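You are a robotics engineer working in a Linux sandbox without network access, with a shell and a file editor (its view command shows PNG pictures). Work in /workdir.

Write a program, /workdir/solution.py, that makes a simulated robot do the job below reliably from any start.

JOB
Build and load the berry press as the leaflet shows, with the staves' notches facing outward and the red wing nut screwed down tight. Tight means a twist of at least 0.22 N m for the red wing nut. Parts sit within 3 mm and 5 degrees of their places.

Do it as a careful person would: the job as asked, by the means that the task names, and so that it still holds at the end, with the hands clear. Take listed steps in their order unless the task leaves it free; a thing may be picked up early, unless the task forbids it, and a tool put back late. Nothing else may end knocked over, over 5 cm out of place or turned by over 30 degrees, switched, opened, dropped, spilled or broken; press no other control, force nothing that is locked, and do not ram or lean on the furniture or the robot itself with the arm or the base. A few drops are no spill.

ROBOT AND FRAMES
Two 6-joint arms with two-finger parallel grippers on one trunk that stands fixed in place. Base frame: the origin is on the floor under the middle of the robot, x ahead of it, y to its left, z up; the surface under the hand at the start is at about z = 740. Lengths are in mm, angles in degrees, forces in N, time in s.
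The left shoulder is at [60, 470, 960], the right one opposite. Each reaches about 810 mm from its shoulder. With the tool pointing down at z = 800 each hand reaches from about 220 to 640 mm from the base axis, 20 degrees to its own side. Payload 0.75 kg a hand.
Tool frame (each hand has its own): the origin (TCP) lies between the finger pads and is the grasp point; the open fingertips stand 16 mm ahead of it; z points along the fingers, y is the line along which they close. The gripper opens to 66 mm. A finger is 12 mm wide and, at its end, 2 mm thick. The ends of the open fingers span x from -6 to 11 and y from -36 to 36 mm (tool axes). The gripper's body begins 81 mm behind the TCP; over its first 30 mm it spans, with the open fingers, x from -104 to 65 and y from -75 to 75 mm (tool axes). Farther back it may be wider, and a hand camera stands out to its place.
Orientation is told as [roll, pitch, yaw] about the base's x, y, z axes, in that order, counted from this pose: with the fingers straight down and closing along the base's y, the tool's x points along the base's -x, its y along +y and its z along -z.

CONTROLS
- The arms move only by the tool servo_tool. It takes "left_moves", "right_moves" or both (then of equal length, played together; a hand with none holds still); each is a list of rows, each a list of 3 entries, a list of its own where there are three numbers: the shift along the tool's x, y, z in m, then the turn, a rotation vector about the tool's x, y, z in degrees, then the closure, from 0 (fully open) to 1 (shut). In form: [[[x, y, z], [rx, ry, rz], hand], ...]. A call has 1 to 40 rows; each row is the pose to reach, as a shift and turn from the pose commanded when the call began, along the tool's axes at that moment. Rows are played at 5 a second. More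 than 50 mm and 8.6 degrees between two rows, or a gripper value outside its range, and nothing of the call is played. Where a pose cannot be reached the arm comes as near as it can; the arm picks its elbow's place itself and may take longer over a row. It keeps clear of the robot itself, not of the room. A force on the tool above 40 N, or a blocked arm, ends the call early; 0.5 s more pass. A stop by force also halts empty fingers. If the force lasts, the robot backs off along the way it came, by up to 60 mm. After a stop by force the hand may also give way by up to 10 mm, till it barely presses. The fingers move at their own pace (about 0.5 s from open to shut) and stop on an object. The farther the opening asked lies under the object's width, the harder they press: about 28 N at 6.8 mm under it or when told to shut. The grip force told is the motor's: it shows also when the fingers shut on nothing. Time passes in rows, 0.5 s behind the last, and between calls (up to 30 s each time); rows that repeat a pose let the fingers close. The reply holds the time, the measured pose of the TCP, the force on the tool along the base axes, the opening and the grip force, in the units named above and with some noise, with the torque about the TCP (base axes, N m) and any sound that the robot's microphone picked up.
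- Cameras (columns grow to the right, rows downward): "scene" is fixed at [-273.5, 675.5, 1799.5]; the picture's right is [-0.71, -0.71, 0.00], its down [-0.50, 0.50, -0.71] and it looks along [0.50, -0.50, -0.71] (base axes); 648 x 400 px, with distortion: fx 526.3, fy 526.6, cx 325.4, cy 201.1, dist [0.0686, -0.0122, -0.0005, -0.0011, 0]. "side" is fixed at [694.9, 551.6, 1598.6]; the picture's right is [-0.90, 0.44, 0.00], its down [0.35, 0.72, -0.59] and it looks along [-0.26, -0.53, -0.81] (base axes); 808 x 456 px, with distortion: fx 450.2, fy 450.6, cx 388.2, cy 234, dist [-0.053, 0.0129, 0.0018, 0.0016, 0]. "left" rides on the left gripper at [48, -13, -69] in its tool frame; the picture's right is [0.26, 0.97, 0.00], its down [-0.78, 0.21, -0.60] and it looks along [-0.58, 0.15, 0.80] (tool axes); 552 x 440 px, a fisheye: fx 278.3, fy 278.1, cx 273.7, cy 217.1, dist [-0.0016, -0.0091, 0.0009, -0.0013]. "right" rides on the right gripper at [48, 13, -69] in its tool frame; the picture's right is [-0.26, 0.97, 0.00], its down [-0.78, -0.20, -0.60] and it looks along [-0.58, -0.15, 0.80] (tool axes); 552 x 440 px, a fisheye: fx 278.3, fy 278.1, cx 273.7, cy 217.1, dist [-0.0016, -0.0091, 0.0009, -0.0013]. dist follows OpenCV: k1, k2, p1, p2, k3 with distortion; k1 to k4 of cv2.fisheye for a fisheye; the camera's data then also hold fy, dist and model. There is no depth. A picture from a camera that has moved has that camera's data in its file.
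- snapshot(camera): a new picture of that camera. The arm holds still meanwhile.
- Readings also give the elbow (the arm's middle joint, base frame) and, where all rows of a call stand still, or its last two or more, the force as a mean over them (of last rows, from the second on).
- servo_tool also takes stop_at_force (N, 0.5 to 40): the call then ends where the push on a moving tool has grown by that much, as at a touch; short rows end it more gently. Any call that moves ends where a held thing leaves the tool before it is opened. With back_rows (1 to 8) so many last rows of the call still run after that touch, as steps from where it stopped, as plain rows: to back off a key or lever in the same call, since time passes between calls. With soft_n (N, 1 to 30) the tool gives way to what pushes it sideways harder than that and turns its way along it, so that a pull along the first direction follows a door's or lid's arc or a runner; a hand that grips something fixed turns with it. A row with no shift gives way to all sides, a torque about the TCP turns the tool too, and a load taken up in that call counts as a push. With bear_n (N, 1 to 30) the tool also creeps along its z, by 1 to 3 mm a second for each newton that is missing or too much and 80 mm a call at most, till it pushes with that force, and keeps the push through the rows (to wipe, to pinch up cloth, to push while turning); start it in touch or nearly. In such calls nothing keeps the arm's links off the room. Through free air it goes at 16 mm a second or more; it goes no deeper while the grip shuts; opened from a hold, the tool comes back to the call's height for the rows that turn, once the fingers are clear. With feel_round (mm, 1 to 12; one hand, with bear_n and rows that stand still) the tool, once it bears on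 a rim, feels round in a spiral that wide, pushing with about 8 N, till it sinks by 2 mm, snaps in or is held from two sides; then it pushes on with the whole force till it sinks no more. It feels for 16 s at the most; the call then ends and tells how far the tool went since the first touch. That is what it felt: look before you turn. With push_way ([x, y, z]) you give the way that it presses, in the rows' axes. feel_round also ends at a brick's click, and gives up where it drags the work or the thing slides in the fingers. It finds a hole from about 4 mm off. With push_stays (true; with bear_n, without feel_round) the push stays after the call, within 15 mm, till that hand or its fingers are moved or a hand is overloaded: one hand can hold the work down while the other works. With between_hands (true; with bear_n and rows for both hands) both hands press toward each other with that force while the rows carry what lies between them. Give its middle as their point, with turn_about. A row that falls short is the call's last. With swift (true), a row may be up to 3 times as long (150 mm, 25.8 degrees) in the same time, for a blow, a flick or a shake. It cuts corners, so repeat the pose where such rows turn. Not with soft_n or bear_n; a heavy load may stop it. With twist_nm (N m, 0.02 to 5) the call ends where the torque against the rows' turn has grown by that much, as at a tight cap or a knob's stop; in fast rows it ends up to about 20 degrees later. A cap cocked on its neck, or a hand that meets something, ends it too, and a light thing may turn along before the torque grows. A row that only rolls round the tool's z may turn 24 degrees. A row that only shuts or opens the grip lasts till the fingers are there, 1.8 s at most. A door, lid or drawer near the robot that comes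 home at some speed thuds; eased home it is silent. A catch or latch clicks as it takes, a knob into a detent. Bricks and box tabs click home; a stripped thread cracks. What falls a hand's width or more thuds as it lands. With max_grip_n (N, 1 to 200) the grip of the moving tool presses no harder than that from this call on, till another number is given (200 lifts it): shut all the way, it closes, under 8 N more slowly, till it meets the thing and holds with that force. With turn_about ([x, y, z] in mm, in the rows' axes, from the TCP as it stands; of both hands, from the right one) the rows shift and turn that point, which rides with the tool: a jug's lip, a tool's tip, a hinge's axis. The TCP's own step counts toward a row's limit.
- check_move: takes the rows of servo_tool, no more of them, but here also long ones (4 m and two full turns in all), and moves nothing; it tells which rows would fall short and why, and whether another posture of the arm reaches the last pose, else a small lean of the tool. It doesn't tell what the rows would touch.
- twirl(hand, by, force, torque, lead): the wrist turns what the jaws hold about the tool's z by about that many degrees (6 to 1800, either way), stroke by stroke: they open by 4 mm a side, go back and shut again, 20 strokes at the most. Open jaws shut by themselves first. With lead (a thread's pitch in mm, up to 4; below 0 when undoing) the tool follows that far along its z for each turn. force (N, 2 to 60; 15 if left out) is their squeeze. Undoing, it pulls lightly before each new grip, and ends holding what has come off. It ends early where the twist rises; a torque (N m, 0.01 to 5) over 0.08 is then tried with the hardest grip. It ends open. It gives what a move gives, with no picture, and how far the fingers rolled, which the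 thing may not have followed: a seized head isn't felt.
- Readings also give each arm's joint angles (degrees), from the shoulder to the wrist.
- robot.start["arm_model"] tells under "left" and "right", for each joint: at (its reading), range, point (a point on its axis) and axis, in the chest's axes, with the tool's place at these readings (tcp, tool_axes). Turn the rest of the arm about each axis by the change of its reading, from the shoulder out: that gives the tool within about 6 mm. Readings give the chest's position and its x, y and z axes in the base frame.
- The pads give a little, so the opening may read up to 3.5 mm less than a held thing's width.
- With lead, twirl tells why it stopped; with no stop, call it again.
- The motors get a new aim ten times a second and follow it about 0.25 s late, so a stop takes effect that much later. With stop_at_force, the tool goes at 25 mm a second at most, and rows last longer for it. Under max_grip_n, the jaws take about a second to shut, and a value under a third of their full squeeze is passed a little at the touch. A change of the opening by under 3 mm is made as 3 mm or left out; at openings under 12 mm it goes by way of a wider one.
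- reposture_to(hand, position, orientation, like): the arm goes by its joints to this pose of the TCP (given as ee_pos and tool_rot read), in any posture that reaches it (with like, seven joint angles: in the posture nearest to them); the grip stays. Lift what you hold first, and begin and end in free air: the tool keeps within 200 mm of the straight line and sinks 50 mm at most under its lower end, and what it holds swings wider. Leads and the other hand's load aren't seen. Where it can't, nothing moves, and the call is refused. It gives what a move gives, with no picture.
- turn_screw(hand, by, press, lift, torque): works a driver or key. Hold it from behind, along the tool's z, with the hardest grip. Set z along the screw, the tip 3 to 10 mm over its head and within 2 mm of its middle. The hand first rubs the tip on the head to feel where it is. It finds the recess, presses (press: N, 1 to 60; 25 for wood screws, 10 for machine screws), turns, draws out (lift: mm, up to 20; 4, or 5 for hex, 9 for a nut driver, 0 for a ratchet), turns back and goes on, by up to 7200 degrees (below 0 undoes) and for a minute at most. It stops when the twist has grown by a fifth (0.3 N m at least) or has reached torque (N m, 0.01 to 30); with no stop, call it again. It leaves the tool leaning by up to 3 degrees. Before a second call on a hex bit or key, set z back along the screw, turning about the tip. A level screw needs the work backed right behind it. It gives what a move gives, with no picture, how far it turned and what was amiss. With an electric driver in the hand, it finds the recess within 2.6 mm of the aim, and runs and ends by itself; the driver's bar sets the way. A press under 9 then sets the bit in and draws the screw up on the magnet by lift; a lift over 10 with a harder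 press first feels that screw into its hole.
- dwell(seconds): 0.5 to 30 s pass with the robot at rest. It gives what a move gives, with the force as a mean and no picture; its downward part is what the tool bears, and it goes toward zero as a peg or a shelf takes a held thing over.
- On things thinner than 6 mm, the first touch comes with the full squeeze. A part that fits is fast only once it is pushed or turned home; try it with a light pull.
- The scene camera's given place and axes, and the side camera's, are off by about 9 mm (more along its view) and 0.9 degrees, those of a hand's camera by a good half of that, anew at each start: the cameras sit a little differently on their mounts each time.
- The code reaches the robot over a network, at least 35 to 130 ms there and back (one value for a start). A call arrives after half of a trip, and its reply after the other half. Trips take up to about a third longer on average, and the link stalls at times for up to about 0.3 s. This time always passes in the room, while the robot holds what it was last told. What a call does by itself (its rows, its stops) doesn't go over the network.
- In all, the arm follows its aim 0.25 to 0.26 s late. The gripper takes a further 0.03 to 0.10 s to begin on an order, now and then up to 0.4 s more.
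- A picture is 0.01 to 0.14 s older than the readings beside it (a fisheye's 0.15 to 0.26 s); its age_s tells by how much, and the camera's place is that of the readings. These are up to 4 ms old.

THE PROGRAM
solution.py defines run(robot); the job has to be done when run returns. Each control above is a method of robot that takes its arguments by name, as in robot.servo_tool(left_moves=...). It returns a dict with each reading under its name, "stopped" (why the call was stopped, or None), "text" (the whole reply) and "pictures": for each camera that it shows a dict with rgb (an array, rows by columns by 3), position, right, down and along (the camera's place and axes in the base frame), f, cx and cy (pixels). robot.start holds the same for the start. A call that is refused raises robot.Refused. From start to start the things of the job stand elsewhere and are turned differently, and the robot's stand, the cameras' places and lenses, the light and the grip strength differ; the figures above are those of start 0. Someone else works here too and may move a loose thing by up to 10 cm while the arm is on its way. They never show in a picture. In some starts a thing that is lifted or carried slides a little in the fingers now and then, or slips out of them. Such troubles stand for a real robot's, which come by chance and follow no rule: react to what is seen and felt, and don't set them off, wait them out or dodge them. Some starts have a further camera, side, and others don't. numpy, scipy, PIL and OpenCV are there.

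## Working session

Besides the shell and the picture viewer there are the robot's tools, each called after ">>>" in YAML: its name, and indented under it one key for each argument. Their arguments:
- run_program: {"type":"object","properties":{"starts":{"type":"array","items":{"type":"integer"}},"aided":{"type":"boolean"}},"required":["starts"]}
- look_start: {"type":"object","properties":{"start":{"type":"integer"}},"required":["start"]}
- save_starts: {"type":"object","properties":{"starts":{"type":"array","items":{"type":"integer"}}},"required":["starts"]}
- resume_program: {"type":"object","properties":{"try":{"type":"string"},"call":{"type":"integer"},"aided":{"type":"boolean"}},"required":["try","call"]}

Start 0 reads:
clock: 0.0
left_ee_pos: [328.6, 129.0, 1033.4]
left_tool_rot: [0.8, 0.6, -0.2]
left_force: [-1.1, 0.2, 0.3]
left_wrist_torque: [-0.02, -0.01, 0.04]
left_gripper_width: 65.9
left_grasp_force: 0.0
left_joint angles: [51.8, 15.5, 0.0, 74.5, 0.0, 91.0, 51.6]
left_elbow: [145.0, 362.0, 1232.8]
right_ee_pos: [381.8, -231.6, 1032.9]
right_tool_rot: [-0.5, 0.7, 0.2]
right_force: [0.2, 0.8, -0.5]
right_wrist_torque: [0.02, 0.01, 0.02]
right_gripper_width: 65.9
right_grasp_force: 0.0
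right_joint angles: [36.5, 8.6, 0.0, 84.2, 0.0, 88.0, 36.3]
right_elbow: [143.1, -408.1, 1248.2]
chest position: [-0.1, -0.0, 960.0]
chest axes: [[1.0, 0.0, 0.0], [0.0, 1.0, 0.0], [0.0, 0.0, 1.0]]
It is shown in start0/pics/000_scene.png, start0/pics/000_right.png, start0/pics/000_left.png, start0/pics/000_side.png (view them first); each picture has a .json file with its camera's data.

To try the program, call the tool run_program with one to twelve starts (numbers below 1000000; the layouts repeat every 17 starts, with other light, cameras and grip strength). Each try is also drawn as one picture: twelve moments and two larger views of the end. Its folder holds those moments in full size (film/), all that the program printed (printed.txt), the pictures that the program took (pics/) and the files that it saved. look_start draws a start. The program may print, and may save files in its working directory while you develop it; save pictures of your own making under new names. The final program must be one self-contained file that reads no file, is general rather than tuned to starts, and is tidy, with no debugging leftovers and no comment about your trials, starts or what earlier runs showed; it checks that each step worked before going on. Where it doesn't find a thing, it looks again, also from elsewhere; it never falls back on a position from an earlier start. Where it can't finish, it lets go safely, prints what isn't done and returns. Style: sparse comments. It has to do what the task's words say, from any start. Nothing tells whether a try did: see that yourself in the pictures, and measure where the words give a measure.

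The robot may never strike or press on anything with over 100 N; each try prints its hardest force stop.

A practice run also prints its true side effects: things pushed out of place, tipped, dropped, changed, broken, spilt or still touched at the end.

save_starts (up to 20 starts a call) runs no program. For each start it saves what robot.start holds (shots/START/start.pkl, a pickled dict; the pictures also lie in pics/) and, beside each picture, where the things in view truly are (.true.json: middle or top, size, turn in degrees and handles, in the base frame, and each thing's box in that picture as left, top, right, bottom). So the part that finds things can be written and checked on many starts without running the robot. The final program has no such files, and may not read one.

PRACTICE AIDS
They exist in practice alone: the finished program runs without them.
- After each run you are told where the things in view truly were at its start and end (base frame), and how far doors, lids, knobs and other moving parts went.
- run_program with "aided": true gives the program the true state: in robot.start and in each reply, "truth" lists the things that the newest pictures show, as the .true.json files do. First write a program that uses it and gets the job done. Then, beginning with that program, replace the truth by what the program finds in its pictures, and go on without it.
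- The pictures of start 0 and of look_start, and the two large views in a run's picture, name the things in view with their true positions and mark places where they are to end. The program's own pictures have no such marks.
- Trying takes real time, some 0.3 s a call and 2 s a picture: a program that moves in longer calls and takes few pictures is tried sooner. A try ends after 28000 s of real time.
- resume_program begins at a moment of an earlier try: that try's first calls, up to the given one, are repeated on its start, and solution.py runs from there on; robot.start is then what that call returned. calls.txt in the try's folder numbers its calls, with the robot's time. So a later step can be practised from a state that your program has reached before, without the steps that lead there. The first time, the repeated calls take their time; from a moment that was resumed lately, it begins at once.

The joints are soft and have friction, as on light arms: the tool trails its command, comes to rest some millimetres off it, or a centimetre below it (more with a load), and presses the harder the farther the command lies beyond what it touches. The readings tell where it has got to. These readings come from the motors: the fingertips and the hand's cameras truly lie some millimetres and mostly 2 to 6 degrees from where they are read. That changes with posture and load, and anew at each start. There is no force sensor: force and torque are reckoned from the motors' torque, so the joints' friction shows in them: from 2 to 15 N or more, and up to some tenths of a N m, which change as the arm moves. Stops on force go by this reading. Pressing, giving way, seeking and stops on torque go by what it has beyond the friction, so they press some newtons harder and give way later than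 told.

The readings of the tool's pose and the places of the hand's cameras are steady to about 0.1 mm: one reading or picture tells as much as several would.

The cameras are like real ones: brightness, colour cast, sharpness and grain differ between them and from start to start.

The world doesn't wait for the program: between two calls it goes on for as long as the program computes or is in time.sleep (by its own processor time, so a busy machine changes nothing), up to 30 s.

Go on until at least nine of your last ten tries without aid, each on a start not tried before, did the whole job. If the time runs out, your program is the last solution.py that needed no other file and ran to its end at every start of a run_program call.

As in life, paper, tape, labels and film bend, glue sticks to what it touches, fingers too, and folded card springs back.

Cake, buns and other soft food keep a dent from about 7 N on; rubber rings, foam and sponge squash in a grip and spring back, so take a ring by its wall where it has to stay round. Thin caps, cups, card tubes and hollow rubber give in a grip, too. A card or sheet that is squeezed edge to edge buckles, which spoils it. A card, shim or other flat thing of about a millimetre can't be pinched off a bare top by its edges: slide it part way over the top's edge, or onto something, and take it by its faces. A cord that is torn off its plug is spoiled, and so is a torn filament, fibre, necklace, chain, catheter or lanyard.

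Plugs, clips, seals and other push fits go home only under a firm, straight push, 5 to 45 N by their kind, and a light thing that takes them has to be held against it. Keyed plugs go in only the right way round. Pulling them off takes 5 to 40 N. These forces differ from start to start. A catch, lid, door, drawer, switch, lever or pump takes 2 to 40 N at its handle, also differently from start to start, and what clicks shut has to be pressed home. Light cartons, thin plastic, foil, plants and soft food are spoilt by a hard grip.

```bash
cd /workdir; ls -laR . | head -60; cat start0/pics/*.json; nproc; free -g; python3 -V; pip list 2>/dev/null
```

```text
.:
total 16
drwxr-xr-x  4 agent agent 4096 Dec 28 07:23 .
drwxr-xr-x 22 root  root  4096 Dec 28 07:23 ..
drwxr-xr-x  2 agent agent 4096 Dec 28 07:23 pics
drwxr-xr-x  3 agent agent 4096 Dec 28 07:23 start0

./pics:
total 8
drwxr-xr-x 2 agent agent 4096 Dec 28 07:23 .
drwxr-xr-x 4 agent agent 4096 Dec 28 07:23 ..

./start0:
total 12
drwxr-xr-x 3 agent agent 4096 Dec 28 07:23 .
drwxr-xr-x 4 agent agent 4096 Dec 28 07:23 ..
drwxr-xr-x 2 agent agent 4096 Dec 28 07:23 pics

./start0/pics:
total 1572
drwxr-xr-x 2 agent agent   4096 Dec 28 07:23 .
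drwxr-xr-x 3 agent agent   4096 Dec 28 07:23 ..
-rw-r--r-- 1 agent agent    273 Jan  1  1970 000_left.json
-rw-r--r-- 1 agent agent 327429 Jan  1  1970 000_left.png
-rw-r--r-- 1 agent agent    276 Jan  1  1970 000_right.json
-rw-r--r-- 1 agent agent 340711 Jan  1  1970 000_right.png
-rw-r--r-- 1 agent agent    276 Jan  1  1970 000_scene.json
-rw-r--r-- 1 agent agent 390142 Jan  1  1970 000_scene.png
-rw-r--r-- 1 agent agent    273 Jan  1  1970 000_side.json
-rw-r--r-- 1 agent agent 518339 Jan  1  1970 000_side.png
{"position": [281.2, 115.5, 1103.2], "right": [-0.2543, 0.967, 0.0161], "down": [0.7819, 0.1958, 0.5918], "along": [0.5691, 0.1631, -0.8059], "f": 278.3, "cx": 273.7, "cy": 217.1, "fy": 278.1, "dist": [-0.0016, -0.0091, 0.0009, -0.0013], "model": "fisheye", "age_s": 0.187}{"position": [333.9, -218.1, 1103.2], "right": [0.2505, 0.9681, -0.012], "down": [0.7838, -0.1956, 0.5894], "along": [0.5682, -0.1571, -0.8078], "f": 278.3, "cx": 273.7, "cy": 217.1, "fy": 278.1, "dist": [-0.0016, -0.0091, 0.0009, -0.0013], "model": "fisheye", "age_s": 0.239}{"position": [-273.5, 675.5, 1799.5], "right": [-0.7073, -0.7069, 0.0], "down": [-0.4988, 0.499, -0.7086], "along": [0.501, -0.5012, -0.7056], "f": 526.3, "cx": 325.4, "cy": 201.1, "fy": 526.6, "dist": [0.0686, -0.0122, -0.0005, -0.0011, 0], "model": "radial", "age_s": 0.036}{"position": [694.9, 551.6, 1598.6], "right": [-0.8984, 0.4393, 0.0], "down": [0.3539, 0.7238, -0.5923], "along": [-0.2602, -0.5321, -0.8057], "f": 450.2, "cx": 388.2, "cy": 234.0, "fy": 450.6, "dist": [-0.053, 0.0129, 0.0018, 0.0016, 0], "model": "radial", "age_s": 0.042}2
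               total        used        free      shared  buff/cache   available
Mem:               3           0           3           0           0           3
Swap:              0           0           0
Python 3.13.15
```

View /workdir/start0/pics/000_scene.png

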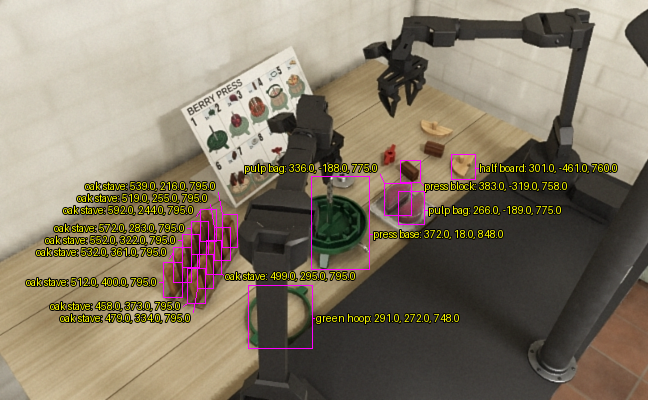

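View /workdir/start0/pics/000_right.png

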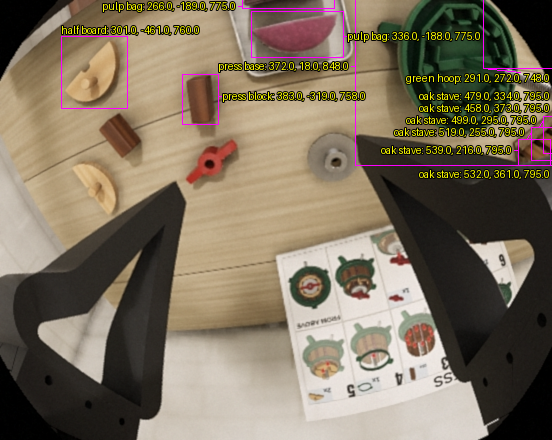

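View /workdir/start0/pics/000_left.png

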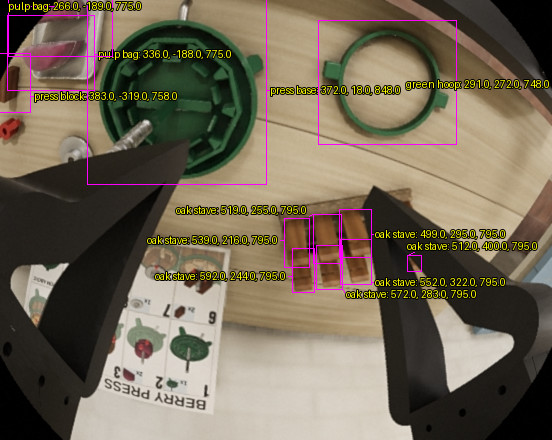

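View /workdir/start0/pics/000_side.png

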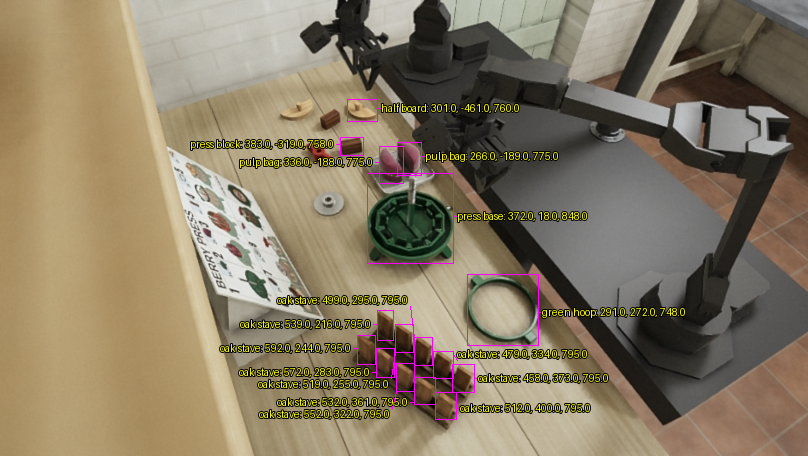

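>>> save_starts:
  starts: [0,1,2,3,4,5,6,7,8,9,10,11,12,13,14,15,16]

```text
shots/0: start.pkl, pics/000_scene.true.json, pics/000_right.true.json, pics/000_left.true.json, pics/000_side.true.json
shots/1: start.pkl, pics/000_scene.true.json, pics/000_right.true.json, pics/000_left.true.json, pics/000_side.true.json
shots/2: start.pkl, pics/000_scene.true.json, pics/000_right.true.json, pics/000_left.true.json, pics/000_side.true.json
shots/3: start.pkl, pics/000_scene.true.json, pics/000_right.true.json, pics/000_left.true.json, pics/000_side.true.json
shots/4: start.pkl, pics/000_scene.true.json, pics/000_right.true.json, pics/000_left.true.json, pics/000_side.true.json
shots/5: start.pkl, pics/000_scene.true.json, pics/000_right.true.json, pics/000_left.true.json, pics/000_side.true.json
shots/6: start.pkl, pics/000_scene.true.json, pics/000_right.true.json, pics/000_left.true.json, pics/000_side.true.json
shots/7: start.pkl, pics/000_scene.true.json, pics/000_right.true.json, pics/000_left.true.json, pics/000_side.true.json
shots/8: start.pkl, pics/000_scene.true.json, pics/000_right.true.json, pics/000_left.true.json, pics/000_side.true.json
shots/9: start.pkl, pics/000_scene.true.json, pics/000_right.true.json, pics/000_left.true.json, pics/000_side.true.json
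shots/10: start.pkl, pics/000_scene.true.json, pics/000_right.true.json, pics/000_left.true.json, pics/000_side.true.json
shots/11: start.pkl, pics/000_scene.true.json, pics/000_right.true.json, pics/000_left.true.json, pics/000_side.true.json
shots/12: start.pkl, pics/000_scene.true.json, pics/000_right.true.json, pics/000_left.true.json, pics/000_side.true.json
shots/13: start.pkl, pics/000_scene.true.json, pics/000_right.true.json, pics/000_left.true.json, pics/000_side.true.json
shots/14: start.pkl, pics/000_scene.true.json, pics/000_right.true.json, pics/000_left.true.json, pics/000_side.true.json
shots/15: start.pkl, pics/000_scene.true.json, pics/000_right.true.json, pics/000_left.true.json, pics/000_side.true.json
shots/16: start.pkl, pics/000_scene.true.json, pics/000_right.true.json, pics/000_left.true.json, pics/000_side.true.json
```

```bash
cd /workdir; python3 -c "
import numpy, scipy, cv2, PIL; print(numpy.__version__, scipy.__version__, cv2.__version__, PIL.__version__)"; which gcc g++ cc; python3 -c "import matplotlib" ; python3 -c "import sklearn"; python3 -c "import torch"; python3 -c "import numba"; df -h /workdir
```

```text
2.3.5 1.16.1 4.12.0 12.3.0
Filesystem      Size  Used Avail Use% Mounted on
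/dev/vda        252G  1.4G   80G   2% /which: no gcc in (/usr/local/sbin:/usr/local/bin:/usr/sbin:/usr/bin:/sbin:/bin)
which: no g++ in (/usr/local/sbin:/usr/local/bin:/usr/sbin:/usr/bin:/sbin:/bin)
which: no cc in (/usr/local/sbin:/usr/local/bin:/usr/sbin:/usr/bin:/sbin:/bin)
Traceback (most recent call last):
  File "<string>", line 1, in <module>
    import matplotlib
ModuleNotFoundError: No module named 'matplotlib'
Traceback (most recent call last):
  File "<string>", line 1, in <module>
    import sklearn
ModuleNotFoundError: No module named 'sklearn'
Traceback (most recent call last):
  File "<string>", line 1, in <module>
    import torch
ModuleNotFoundError: No module named 'torch'
Traceback (most recent call last):
  File "<string>", line 1, in <module>
    import numba
ModuleNotFoundError: No module named 'numba'
```

```bash
cd /workdir; ls shots/0 shots/0/pics; cat shots/0/pics/000_side.true.json; python3 -c "
import pickle
s=pickle.load(open('shots/0/start.pkl','rb'))
for k,v in s.items():
    if k=='pictures':
        for c,p in v.items(): print(c,{a:(b if a!='rgb' else b.shape) for a,b in p.items()})
    else: print(repr(k),':',v)
"
```

```text
shots/0:
pics
start.pkl

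shots/0/pics:
000_left.json
000_left.png
000_left.true.json
000_right.json
000_right.png
000_right.true.json
000_scene.json
000_scene.png
000_scene.true.json
000_side.json
000_side.png
000_side.true.json
{"time_s": 0.0, "things": [{"name": "press base", "centre": [372.0, 18.0, 848.0], "size": [198.0, 233.0, 216.0], "yaw": -84.0, "tilt": 0, "foot_top_z": [740.0, 956.0], "box": [367, 173, 453, 263]}, {"name": "oak stave", "centre": [458.0, 373.0, 795.0], "size": [29.0, 14.0, 95.0], "yaw": -63.0, "tilt": 0, "foot_top_z": [748.0, 843.0], "box": [452, 364, 474, 392]}, {"name": "oak stave", "centre": [479.0, 334.0, 795.0], "size": [29.0, 14.0, 95.0], "yaw": -63.0, "tilt": 0, "foot_top_z": [748.0, 843.0], "box": [433, 351, 453, 378]}, {"name": "oak stave", "centre": [499.0, 295.0, 795.0], "size": [29.0, 14.0, 95.0], "yaw": -63.0, "tilt": 0, "foot_top_z": [748.0, 843.0], "box": [414, 337, 432, 365]}, {"name": "oak stave", "centre": [519.0, 255.0, 795.0], "size": [29.0, 14.0, 95.0], "yaw": -63.0, "tilt": 0, "foot_top_z": [748.0, 843.0], "box": [395, 324, 413, 352]}, {"name": "oak stave", "centre": [539.0, 216.0, 795.0], "size": [29.0, 14.0, 95.0], "yaw": -63.0, "tilt": 0, "foot_top_z": [748.0, 843.0], "box": [377, 310, 393, 340]}, {"name": "oak stave", "centre": [512.0, 400.0, 795.0], "size": [29.0, 14.0, 95.0], "yaw": -63.0, "tilt": 0, "foot_top_z": [748.0, 843.0], "box": [435, 392, 456, 419]}, {"name": "oak stave", "centre": [532.0, 361.0, 795.0], "size": [29.0, 14.0, 95.0], "yaw": -63.0, "tilt": 0, "foot_top_z": [748.0, 843.0], "box": [414, 377, 435, 404]}, {"name": "oak stave", "centre": [552.0, 322.0, 795.0], "size": [29.0, 14.0, 95.0], "yaw": -63.0, "tilt": 0, "foot_top_z": [748.0, 843.0], "box": [396, 363, 414, 391]}, {"name": "oak stave", "centre": [572.0, 283.0, 795.0],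 "size": [29.0, 14.0, 95.0], "yaw": -63.0, "tilt": 0, "foot_top_z": [748.0, 843.0], "box": [376, 348, 394, 377]}, {"name": "oak stave", "centre": [592.0, 244.0, 795.0], "size": [29.0, 14.0, 95.0], "yaw": -63.0, "tilt": 0, "foot_top_z": [748.0, 843.0], "box": [357, 335, 375, 364]}, {"name": "green hoop", "centre": [291.0, 272.0, 748.0], "size": [184.0, 146.0, 16.0], "yaw": -82.0, "tilt": 0, "foot_top_z": [740.0, 756.0], "box": [467, 274, 538, 345]}, {"name": "pulp bag", "centre": [336.0, -188.0, 775.0], "size": [95.0, 38.0, 62.0], "yaw": -89.0, "tilt": 0, "foot_top_z": [744.0, 806.0], "box": [379, 146, 403, 183]}, {"name": "half board", "centre": [301.0, -461.0, 760.0], "size": [106.0, 53.0, 40.0], "yaw": -73.0, "tilt": 0, "foot_top_z": [740.0, 780.0], "box": [347, 99, 377, 121]}, {"name": "press block", "centre": [383.0, -319.0, 758.0], "size": [24.0, 56.0, 36.0], "yaw": 79.0, "tilt": 0, "foot_top_z": [740.0, 776.0], "box": [340, 137, 363, 155]}, {"name": "pulp bag", "centre": [266.0, -189.0, 775.0], "size": [95.0, 38.0, 62.0], "yaw": 91.0, "tilt": 0, "foot_top_z": [744.0, 806.0], "box": [397, 142, 421, 175]}]}'stopped' : None
'text' : clock: 0.0
left_ee_pos: [328.6, 129.0, 1033.4]
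left_tool_rot: [0.8, 0.6, -0.2]
left_force: [-1.1, 0.2, 0.3]
left_wrist_torque: [-0.02, -0.01, 0.04]
left_gripper_width: 65.9
left_grasp_force: 0.0
left_joint angles: [51.8, 15.5, 0.0, 74.5, 0.0, 91.0, 51.6]
left_elbow: [145.0, 362.0, 1232.8]
right_ee_pos: [381.8, -231.6, 1032.9]
right_tool_rot: [-0.5, 0.7, 0.2]
right_force: [0.2, 0.8, -0.5]
right_wrist_torque: [0.02, 0.01, 0.02]
right_gripper_width: 65.9
right_grasp_force: 0.0
right_joint angles: [36.5, 8.6, 0.0, 84.2, 0.0, 88.0, 36.3]
right_elbow: [143.1, -408.1, 1248.2]
chest position: [-0.1, -0.0, 960.0]
chest axes: [[1.0, 0.0, 0.0], [0.0, 1.0, 0.0], [0.0, 0.0, 1.0]]
'clock' : 0.0
'left_ee_pos' : [328.6, 129.0, 1033.4]
'left_tool_rot' : [0.8, 0.6, -0.2]
'left_force' : [-1.1, 0.2, 0.3]
'left_wrist_torque' : [-0.02, -0.01, 0.04]
'left_gripper_width' : 65.9
'left_grasp_force' : 0.0
'left_joint angles' : [51.8, 15.5, 0.0, 74.5, 0.0, 91.0, 51.6]
'left_elbow' : [145.0, 362.0, 1232.8]
'right_ee_pos' : [381.8, -231.6, 1032.9]
'right_tool_rot' : [-0.5, 0.7, 0.2]
'right_force' : [0.2, 0.8, -0.5]
'right_wrist_torque' : [0.02, 0.01, 0.02]
'right_gripper_width' : 65.9
'right_grasp_force' : 0.0
'right_joint angles' : [36.5, 8.6, 0.0, 84.2, 0.0, 88.0, 36.3]
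'right_elbow' : [143.1, -408.1, 1248.2]
'chest position' : [-0.1, -0.0, 960.0]
'chest axes' : [[1.0, 0.0, 0.0], [0.0, 1.0, 0.0], [0.0, 0.0, 1.0]]
scene {'position': array([-273.5,  675.5, 1799.5]), 'right': array([-0.7073, -0.7069,  0.    ]), 'down': array([-0.4988,  0.499 , -0.7086]), 'along': array([ 0.501 , -0.5012, -0.7056]), 'f': 526.3, 'cx': 325.4, 'cy': 201.1, 'fy': 526.6, 'dist': array([ 0.0686, -0.0122, -0.0005, -0.0011,  0.    ]), 'model': 'radial', 'age_s': 0.036, 'rgb': (400, 648, 3)}
right {'position': array([ 333.9, -218.1, 1103.2]), 'right': array([ 0.2505,  0.9681, -0.012 ]), 'down': array([ 0.7838, -0.1956,  0.5894]), 'along': array([ 0.5682, -0.1571, -0.8078]), 'f': 278.3, 'cx': 273.7, 'cy': 217.1, 'fy': 278.1, 'dist': array([-0.0016, -0.0091,  0.0009, -0.0013]), 'model': 'fisheye', 'age_s': 0.239, 'rgb': (440, 552, 3)}
left {'position': array([ 281.2,  115.5, 1103.2]), 'right': array([-0.2543,  0.967 ,  0.0161]), 'down': array([0.7819, 0.1958, 0.5918]), 'along': array([ 0.5691,  0.1631, -0.8059]), 'f': 278.3, 'cx': 273.7, 'cy': 217.1, 'fy': 278.1, 'dist': array([-0.0016, -0.0091,  0.0009, -0.0013]), 'model': 'fisheye', 'age_s': 0.187, 'rgb': (440, 552, 3)}
side {'position': array([ 694.9,  551.6, 1598.6]), 'right': array([-0.8984,  0.4393,  0.    ]), 'down': array([ 0.3539,  0.7238, -0.5923]), 'along': array([-0.2602, -0.5321, -0.8057]), 'f': 450.2, 'cx': 388.2, 'cy': 234.0, 'fy': 450.6, 'dist': array([-0.053 ,  0.0129,  0.0018,  0.0016,  0.    ]), 'model': 'radial', 'age_s': 0.042, 'rgb': (456, 808, 3)}
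'arm_model' : {'left': {'at': [51.78, 15.47, 0.0, 74.51, -0.02, 91.01, 51.55], 'range': [[-175.0, 175.0], [-104.0, 70.0], [0.0, 0.0], [2.0, 178.0], [-175.0, 175.0], [-105.0, 126.0], [-175.0, 175.0]], 'point': [[60.0, 470.0, -48.0], [60.0, 470.0, 0.0], [60.0, 470.0, 0.0], [145.0, 362.0, 273.2], [268.8, 204.9, 273.3], [330.6, 126.4, 273.3], [329.5, 127.8, 168.6]], 'axis': [[0.0, 0.0, -1.0], [0.7856, 0.6187, 0.0], [0.0, 0.0, 0.0], [0.7856, 0.6187, 0.0], [-0.6187, 0.7856, -0.0003], [0.7856, 0.6187, 0.0004], [0.0105, -0.0139, 0.9998]], 'slides': [False, False, False, False, False, False, False], 'tcp': [328.6, 129.1, 73.6], 'tool_axes': [[-0.9999, 0.003, 0.0097], [0.0032, 0.9999, 0.0139], [-0.0097, 0.0139, -0.9999]]}, 'right': {'at': [36.54, 8.63, 0.0, 84.24, -0.01, 88.01, 36.26], 'range': [[-175.0, 175.0], [-104.0, 70.0], [0.0, 0.0], [2.0, 178.0], [-175.0, 175.0], [-105.0, 126.0], [-175.0, 175.0]], 'point': [[60.0, -470.0, -48.0], [60.0, -470.0, 0.0], [60.0, -470.0, 0.0], [143.5, -408.1, 287.7], [304.0, -289.2, 277.6], [384.2, -229.7, 272.6], [382.9, -230.7, 167.9]], 'axis': [[0.0, 0.0, 1.0], [-0.5954, 0.8034, 0.0], [0.0, 0.0, 0.0], [-0.5954, 0.8034, 0.0], [0.8024, 0.5946, -0.0502], [-0.5954, 0.8034, -0.0002], [-0.0123, -0.0093, -0.9999]], 'slides': [False, False, False, False, False, False, False], 'tcp': [381.8, -231.6, 72.9], 'tool_axes': [[-0.9999, -0.0041, 0.0116], [-0.0042, 0.9999, -0.0093], [-0.0115, -0.0093, -0.9999]]}}
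```

```bash
cd /workdir; mkdir -p tmp; python3 -c "
import cv2, numpy as np
a=cv2.imread('shots/0/pics/000_right.png')[230:430,260:520]
a=cv2.resize(a[::-1,::-1],None,fx=4,fy=4,interpolation=cv2.INTER_CUBIC)
cv2.imwrite('tmp/a.png',a)
ims=[cv2.imread(f'shots/{i}/pics/000_scene.png') for i in range(17)]
print([i.shape for i in ims])
for k in range(3):
    L=[cv2.resize(i,(648,400)) for i in ims[k*6:k*6+6]]
    while len(L)<6: L.append(L[0]*0)
    cv2.imwrite(f'tmp/sc{k}.png',np.vstack([np.hstack(L[0:2]),np.hstack(L[2:4]),np.hstack(L[4:6])]))
"
```

```text
[(400, 648, 3), (400, 648, 3), (400, 648, 3), (400, 648, 3), (400, 648, 3), (400, 648, 3), (400, 648, 3), (400, 648, 3), (400, 648, 3), (400, 648, 3), (400, 648, 3), (400, 648, 3), (400, 648, 3), (400, 648, 3), (400, 648, 3), (400, 648, 3), (400, 648, 3)]
```

View /workdir/tmp/a.png

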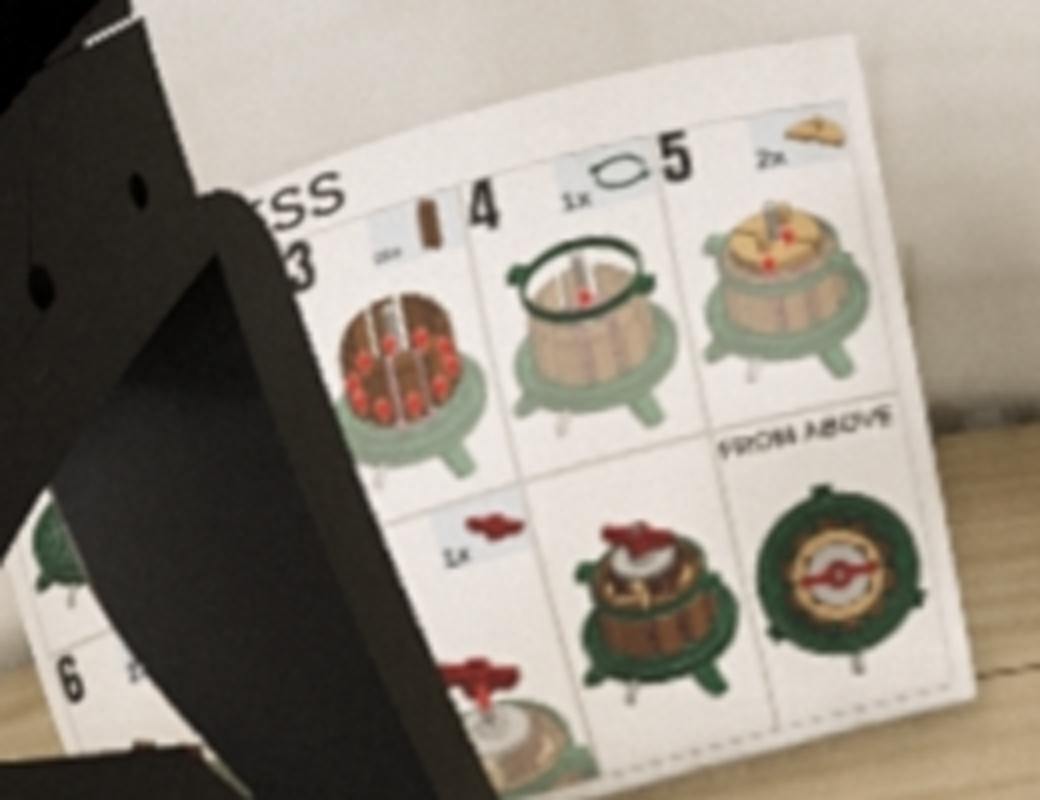

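View /workdir/tmp/sc0.png

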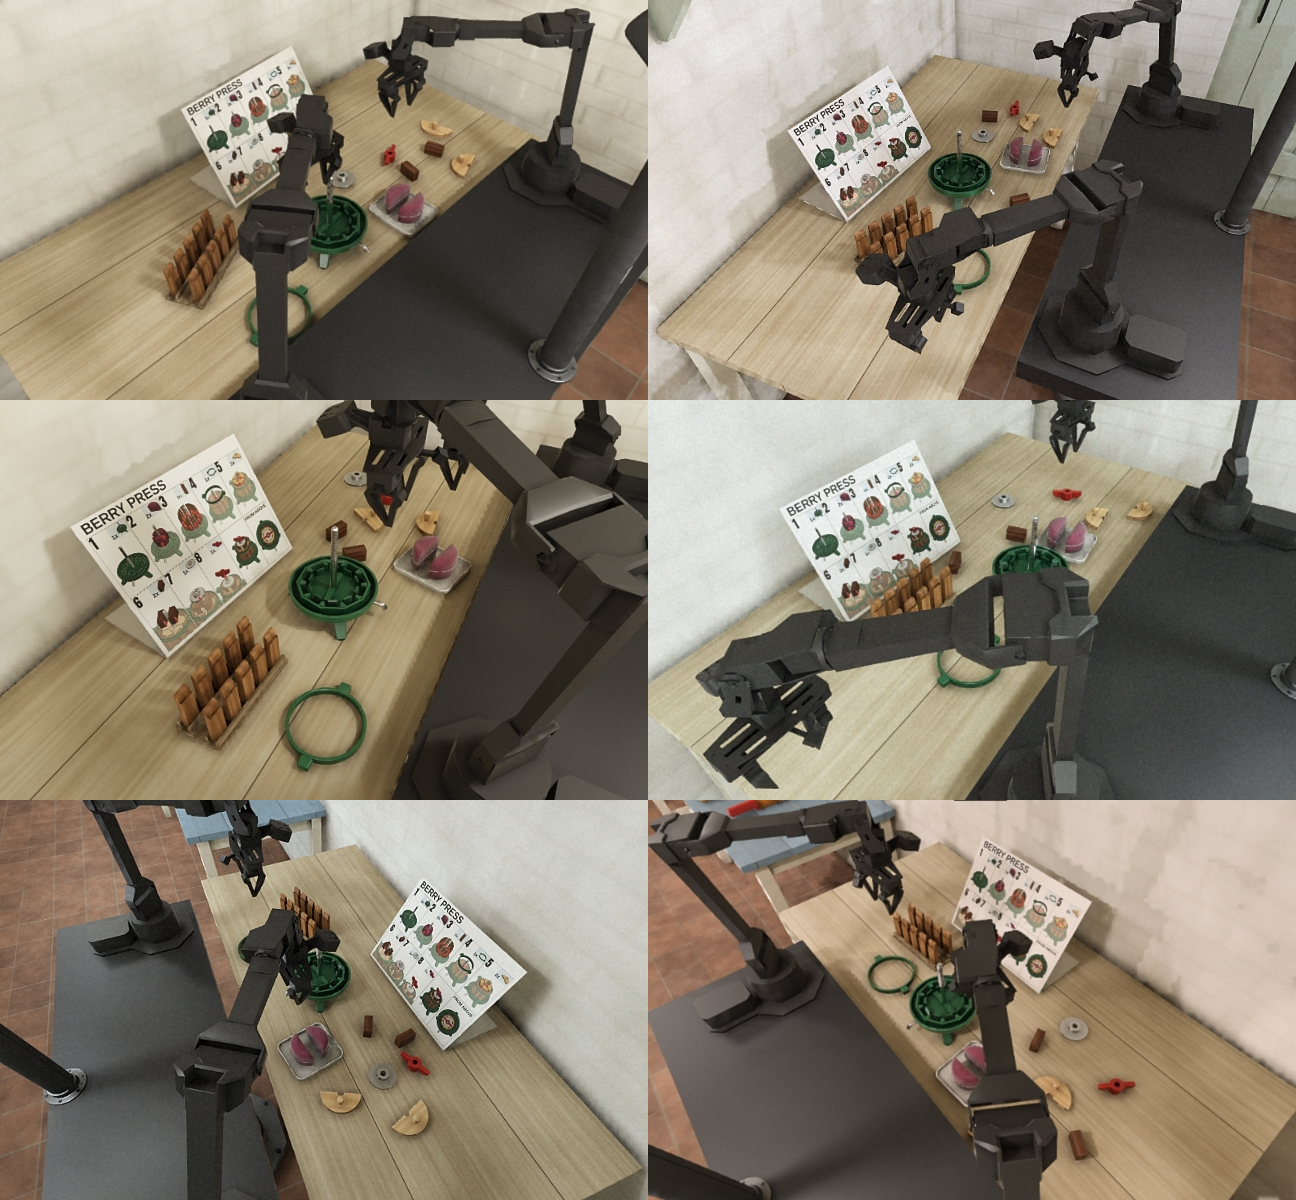

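View /workdir/tmp/sc1.png

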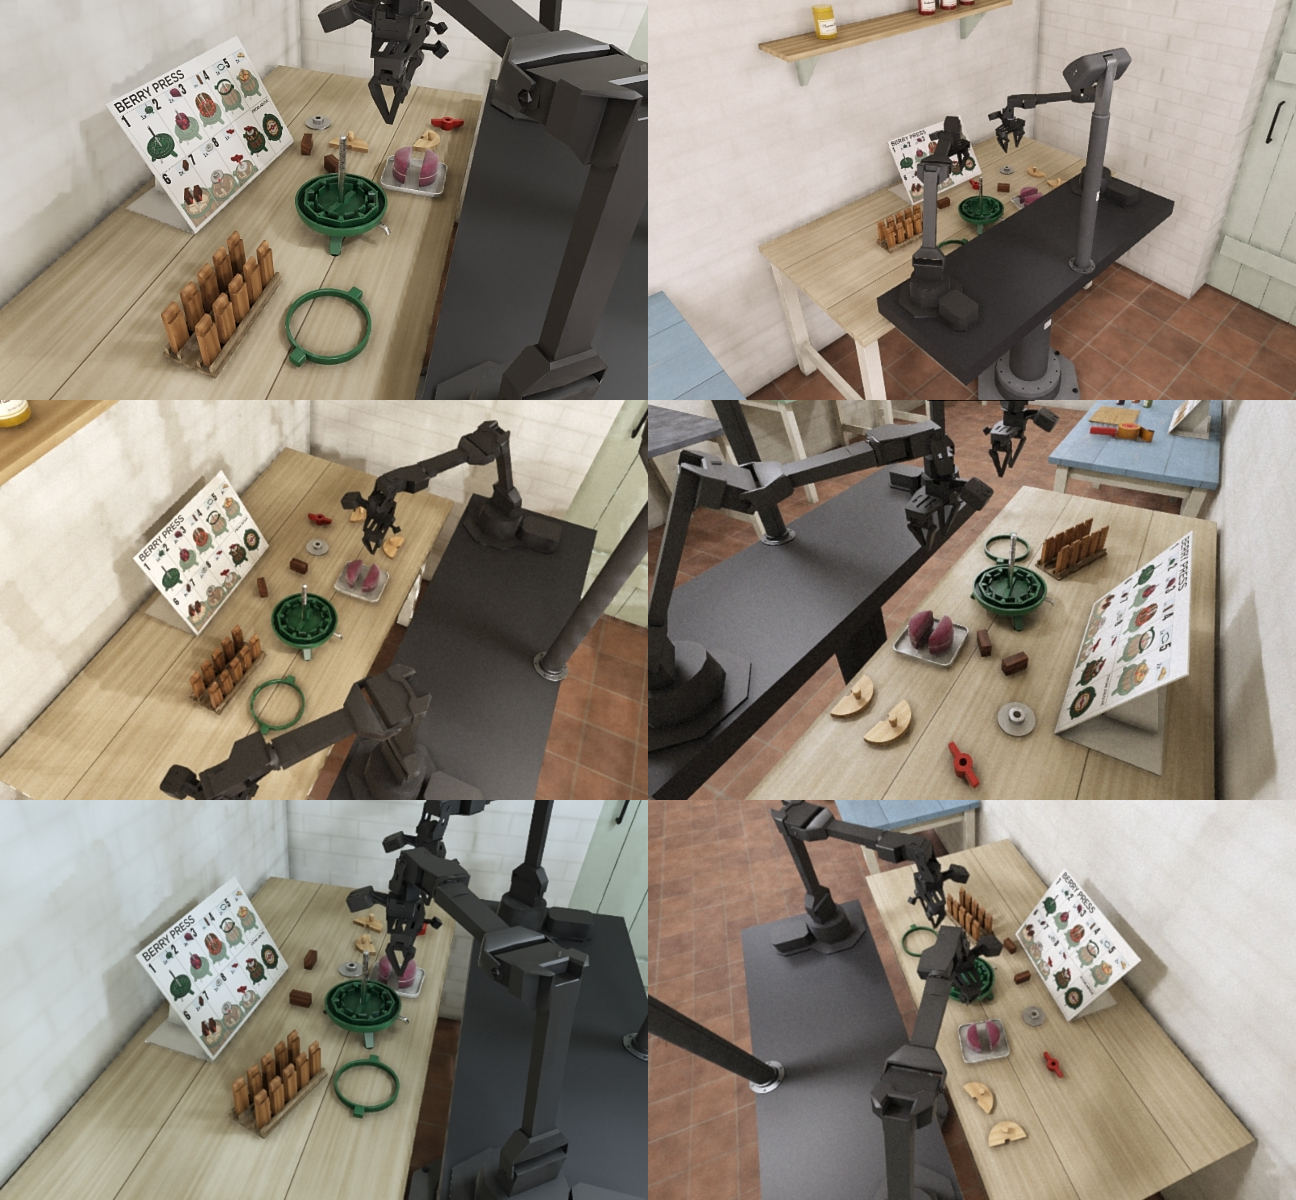

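View /workdir/tmp/sc2.png

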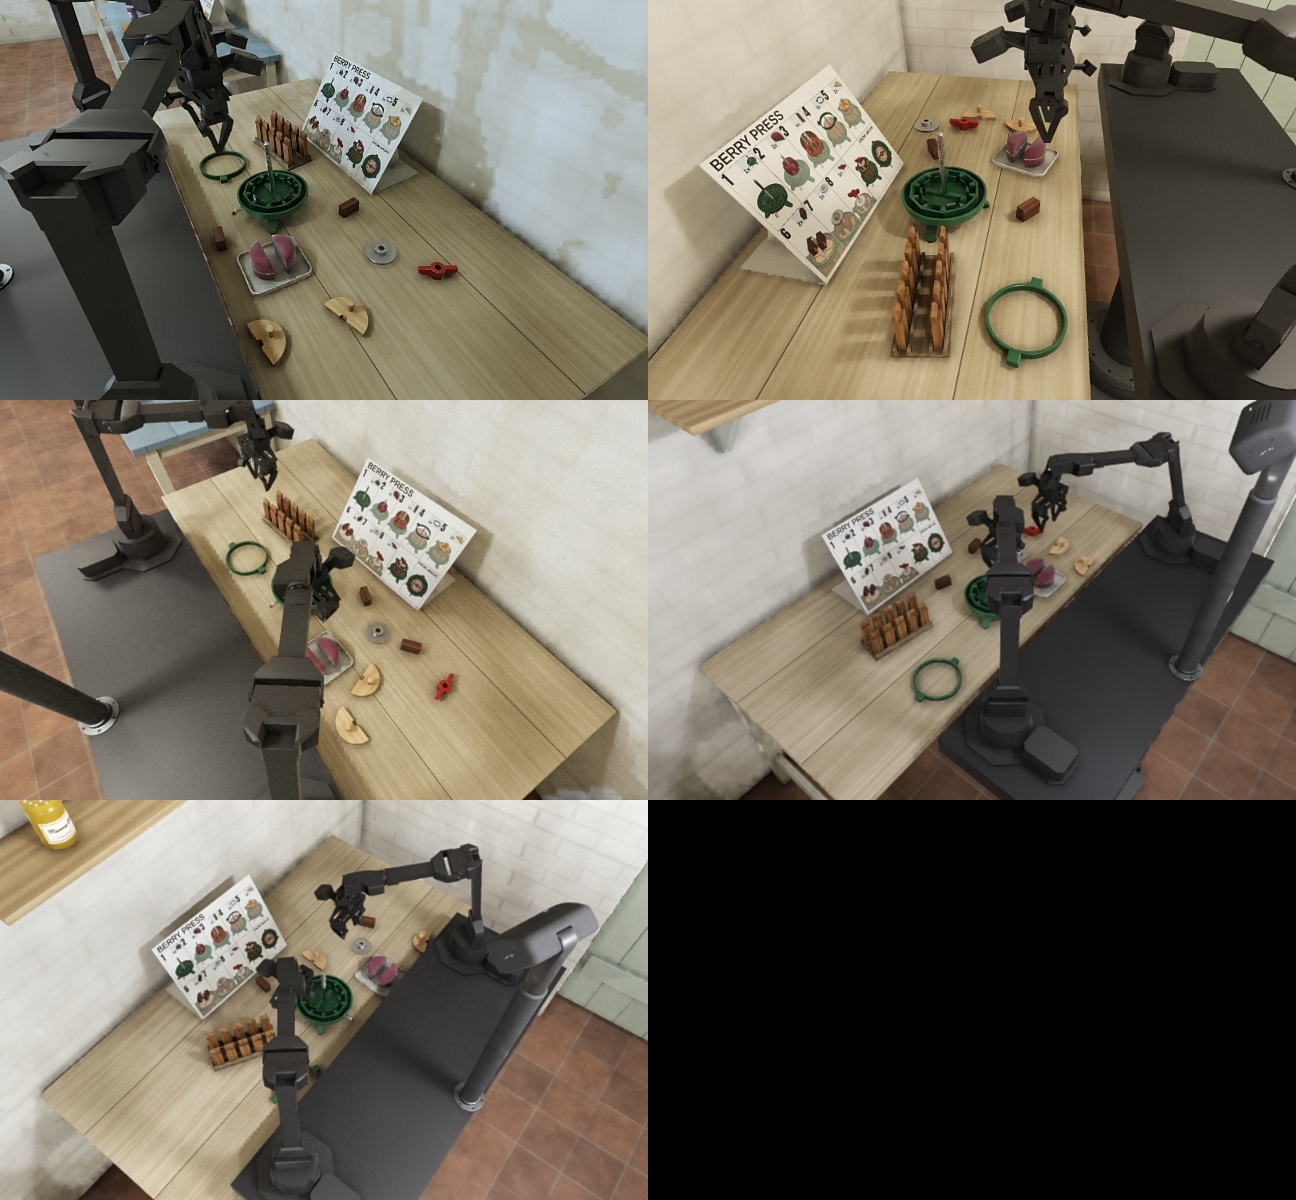

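```bash
cd /workdir; cat > tmp/lay.py <<'E'
import json,glob,pickle
for i in range(17):
    s=pickle.load(open(f'shots/{i}/start.pkl','rb'))
    T={}
    for f in glob.glob(f'shots/{i}/pics/*.true.json'):
        for t in json.load(open(f))['things']:
            T[(t['name'],tuple(t['centre']))]=t
    print('==',i,list(s['pictures']),s['left_ee_pos'],s['right_ee_pos'],s['chest position'],s['arm_model']['left']['point'][1])
    st=[t for k,t in T.items() if k[0]=='oak stave']
    import numpy as np
    if st: 
        c=np.array([t['centre'] for t in st]); print('  staves',len(st),c.min(0),c.max(0),sorted(set(t['yaw'] for t in st)))
    print('  '+'; '.join(f"{k[0]} {[int(x) for x in t['centre']]} {t['yaw']:.0f}" for k,t in sorted(T.items()) if k[0]!='oak stave'))
    for k,t in T.items():
        SZ[k[0]]=SZ.get(k[0],set())|{tuple(t['size'])} if (SZ:=globals().setdefault('SZ',{})) is not None else 0
print(SZ)
E
python3 tmp/lay.py
```

```text
== 0 ['scene', 'right', 'left', 'side'] [328.6, 129.0, 1033.4] [381.8, -231.6, 1032.9] [-0.1, -0.0, 960.0] [60.0, 470.0, 0.0]
  staves 10 [458. 216. 795.] [592. 400. 795.] [-63.0]
  green hoop [291, 272, 748] -82; half board [301, -461, 760] -73; press base [372, 18, 848] -84; press block [383, -319, 758] 79; pulp bag [266, -189, 775] 91; pulp bag [336, -188, 775] -89
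== 1 ['scene', 'right', 'left', 'side'] [306.2, 736.9, 1061.5] [276.9, -78.5, 1066.1] [0.0, 0.1, 960.0] [60.0, 470.0, 0.0]
  staves 10 [554. 256. 795.] [669. 442. 795.] [-110.0]
  green hoop [414, 346, 748] 104; half board [366, -307, 760] -89; press base [545, 54, 848] -100; press block [603, -326, 758] 108; pulp bag [377, -164, 775] 98; pulp bag [446, -154, 775] -82
== 2 ['scene', 'right', 'left', 'side'] [321.9, 267.0, 1114.5] [289.4, 7.6, 1037.8] [-0.2, -0.0, 959.9] [60.0, 470.0, 0.0]
  staves 10 [490. 372. 795.] [554. 549. 795.] [-91.0]
  green hoop [336, 445, 748] -89; half board [371, -217, 760] -83; press base [453, 164, 848] -84; press block [484, 3, 758] 132; pulp bag [268, -47, 775] 76; pulp bag [336, -64, 775] -104
== 3 ['scene', 'right', 'left', 'side'] [362.6, 667.1, 980.5] [415.0, -264.2, 1020.0] [-0.0, -0.0, 959.9] [60.0, 470.0, 0.0]
  staves 10 [531. 106. 795.] [591. 282. 795.] [-90.0]
  green hoop [372, 237, 748] -99; half board [264, -538, 760] 87; press base [378, -57, 848] -89; press block [590, -11, 758] 23; pulp bag [353, -271, 775] 95; pulp bag [423, -265, 775] -85
== 4 ['scene', 'right', 'left', 'side'] [347.5, 232.5, 1091.5] [348.5, -51.2, 989.7] [0.0, 0.0, 960.0] [60.0, 470.0, 0.0]
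  staves 10 [488. 317. 795.] [591. 503. 795.] [-75.0]
  green hoop [347, 362, 748] -93; half board [383, -263, 760] 153; press base [475, 123, 848] -82; press block [551, -87, 758] 150; pulp bag [332, -97, 775] 100; pulp bag [401, -84, 775] -80
== 5 ['scene', 'right', 'left', 'side'] [337.2, 309.8, 1078.8] [350.2, -41.1, 1026.0] [-0.1, -0.1, 960.0] [60.0, 470.0, 0.0]
  staves 10 [454. 336. 795.] [527. 516. 795.] [-86.0]
  green hoop [336, 388, 748] 88; half board [244, -195, 760] -78; press base [369, 162, 848] -94; press block [508, -83, 758] 112; pulp bag [279, -39, 775] 95; pulp bag [349, -34, 775] -85
== 6 ['scene', 'right', 'left', 'side'] [309.9, 170.2, 1097.6] [337.6, -103.4, 1048.4] [-0.2, -0.1, 959.9] [60.0, 470.0, 0.0]
  staves 10 [490. 266. 795.] [561. 445. 795.] [-94.0]
  green hoop [351, 320, 748] -107; half board [494, -262, 760] -176; press base [411, 52, 848] -108; press block [496, -126, 758] -130; pulp bag [267, -171, 775] 93; pulp bag [337, -167, 775] -87
== 7 ['scene', 'right', 'left', 'side'] [338.7, 99.0, 1044.5] [343.5, -237.7, 1019.3] [-0.1, 0.1, 959.9] [60.0, 470.0, 0.0]
  staves 10 [441. 163. 795.] [508. 342. 795.] [-92.0]
  green hoop [252, 192, 748] -77; half board [421, -509, 760] -7; press base [329, -51, 848] -78; press block [531, -9, 758] 172; pulp bag [227, -279, 775] 73; pulp bag [294, -299, 775] -107
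== 8 ['scene', 'right', 'left', 'side'] [288.0, 751.7, 1016.2] [344.4, -75.6, 989.6] [0.0, -0.0, 960.0] [60.0, 470.0, 0.0]
  staves 10 [543. 279. 795.] [617. 459. 795.] [-95.0]
  green hoop [415, 388, 748] -87; half board [359, -314, 760] -92; press base [456, 134, 848] -88; press block [594, -76, 758] 89; pulp bag [351, -121, 775] 93; pulp bag [421, -117, 775] -87
== 9 ['scene', 'right', 'left', 'side'] [370.7, 278.4, 1048.8] [348.9, -52.7, 1014.6] [-0.0, 0.1, 959.9] [60.0, 470.0, 0.0]
  staves 10 [490. 308. 795.] [622. 492. 795.] [-116.0]
  green hoop [353, 364, 748] -83; half board [286, -304, 760] -91; press base [463, 122, 848] 97; press block [461, -55, 758] -143; pulp bag [304, -94, 775] 94; pulp bag [374, -89, 775] -86
== 10 ['scene', 'right', 'left', 'side'] [319.8, 149.9, 1063.3] [313.9, -162.1, 1053.3] [-0.1, -0.2, 959.9] [60.0, 470.0, 0.0]
  staves 10 [482. 185. 795.] [598. 371. 795.] [-110.0]
  green hoop [361, 201, 748] -89; half board [505, -501, 760] 159; press base [415, -19, 848] -96; press block [628, -226, 758] -2; pulp bag [334, -216, 775] 88; pulp bag [404, -219, 775] -92
== 11 ['scene', 'right', 'left', 'side'] [364.1, 204.4, 1032.3] [344.5, -69.3, 1023.4] [-0.0, -0.0, 959.9] [60.0, 470.0, 0.0]
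  staves 10 [506. 303. 795.] [603. 488. 795.] [-77.0]
  green hoop [341, 383, 748] -88; half board [320, -258, 760] -70; press base [439, 118, 848] 96; press block [649, 214, 758] -171; pulp bag [362, -95, 775] 78; pulp bag [430, -109, 775] -102
== 12 ['scene', 'right', 'left', 'side'] [320.0, 150.7, 1050.8] [261.1, -123.6, 1095.0] [0.0, -0.0, 960.2] [60.0, 470.0, 0.0]
  staves 10 [498. 199. 795.] [584. 382. 795.] [-81.0]
  green hoop [337, 300, 748] -106; half board [242, -337, 760] -81; press base [397, 32, 848] -86; press block [229, -29, 758] 172; pulp bag [285, -166, 775] 89; pulp bag [355, -167, 775] -91
== 13 ['scene', 'right', 'left', 'side'] [345.6, 234.5, 1067.2] [342.7, -82.6, 1028.6] [-0.2, 0.1, 960.2] [60.0, 470.0, 0.0]
  staves 10 [488. 277. 795.] [575. 461. 795.] [-81.0]
  green hoop [345, 379, 748] -100; half board [413, -291, 760] -10; press base [554, 104, 848] -7; press block [362, 94, 758] -40; pulp bag [353, -121, 775] 71; pulp bag [419, -144, 775] -109
== 14 ['scene', 'right', 'left', 'side'] [432.1, 311.9, 1037.5] [331.8, -117.3, 990.5] [0.0, -0.0, 960.0] [60.0, 470.0, 0.0]
  staves 10 [481. 268. 795.] [565. 450. 795.] [-82.0]
  green hoop [324, 322, 748] -78; half board [402, -283, 760] -159; press base [401, 84, 848] -88; press block [569, -48, 758] -19; pulp bag [293, -151, 775] 93; pulp bag [363, -147, 775] -87
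== 15 ['scene', 'right', 'left', 'side'] [310.2, 169.2, 1051.7] [339.2, -96.4, 1033.8] [-0.0, -0.1, 960.0] [60.0, 470.0, 0.0]
  staves 10 [529. 284. 795.] [617. 468. 795.] [-100.0]
  green hoop [348, 427, 748] -87; half board [286, -281, 760] -82; press base [403, 82, 848] -97; press block [652, -106, 758] -173; pulp bag [329, -120, 775] 87; pulp bag [399, -123, 775] -93
== 16 ['scene', 'right', 'left', 'side'] [327.6, 132.2, 990.3] [371.2, -190.0, 990.9] [0.1, 0.0, 959.9] [60.0, 470.0, 0.0]
  staves 10 [391. 160. 795.] [535. 341. 795.] [-122.0]
  green hoop [247, 248, 748] -104; half board [238, -477, 760] -73; press base [341, -31, 848] -89; press block [443, -427, 758] 111; pulp bag [229, -256, 775] 87; pulp bag [299, -260, 775] -93
{'press base': {(198.0, 233.0, 216.0)}, 'oak stave': {(29.0, 14.0, 95.0)}, 'green hoop': {(184.0, 146.0, 16.0)}, 'pulp bag': {(95.0, 38.0, 62.0)}, 'half board': {(106.0, 53.0, 40.0)}, 'press block': {(24.0, 56.0, 36.0)}}
```

>>> look_start:
  start: 13

```text
clock: 0.0
left_ee_pos: [345.6, 234.5, 1067.2]
left_tool_rot: [0.5, 0.7, -0.1]
left_force: [-0.1, 0.7, 0.2]
left_wrist_torque: [-0.03, -0.03, 0.03]
left_gripper_width: 66.1
left_grasp_force: 0.0
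left_joint angles: [39.5, 2.6, 0.0, 85.4, 0.1, 92.9, 39.3]
left_elbow: [117.0, 423.1, 1256.9]
right_ee_pos: [342.7, -82.6, 1028.6]
right_tool_rot: [-0.7, 0.6, 0.2]
right_force: [0.3, 0.2, -0.5]
right_wrist_torque: [0.02, -0.03, -0.05]
right_gripper_width: 66.1
right_grasp_force: 0.1
right_joint angles: [53.8, 25.8, 0.0, 59.6, 0.1, 95.6, 53.6]
right_elbow: [168.9, -320.9, 1203.9]
chest position: [-0.2, 0.1, 960.2]
chest axes: [[1.0, 0.0, 0.0], [0.0, 1.0, 0.0], [0.0, 0.0, 1.0]]
pictures: runs/002_start13/pics/000_scene.png, runs/002_start13/pics/000_right.png, runs/002_start13/pics/000_left.png, runs/002_start13/pics/000_side.png
```

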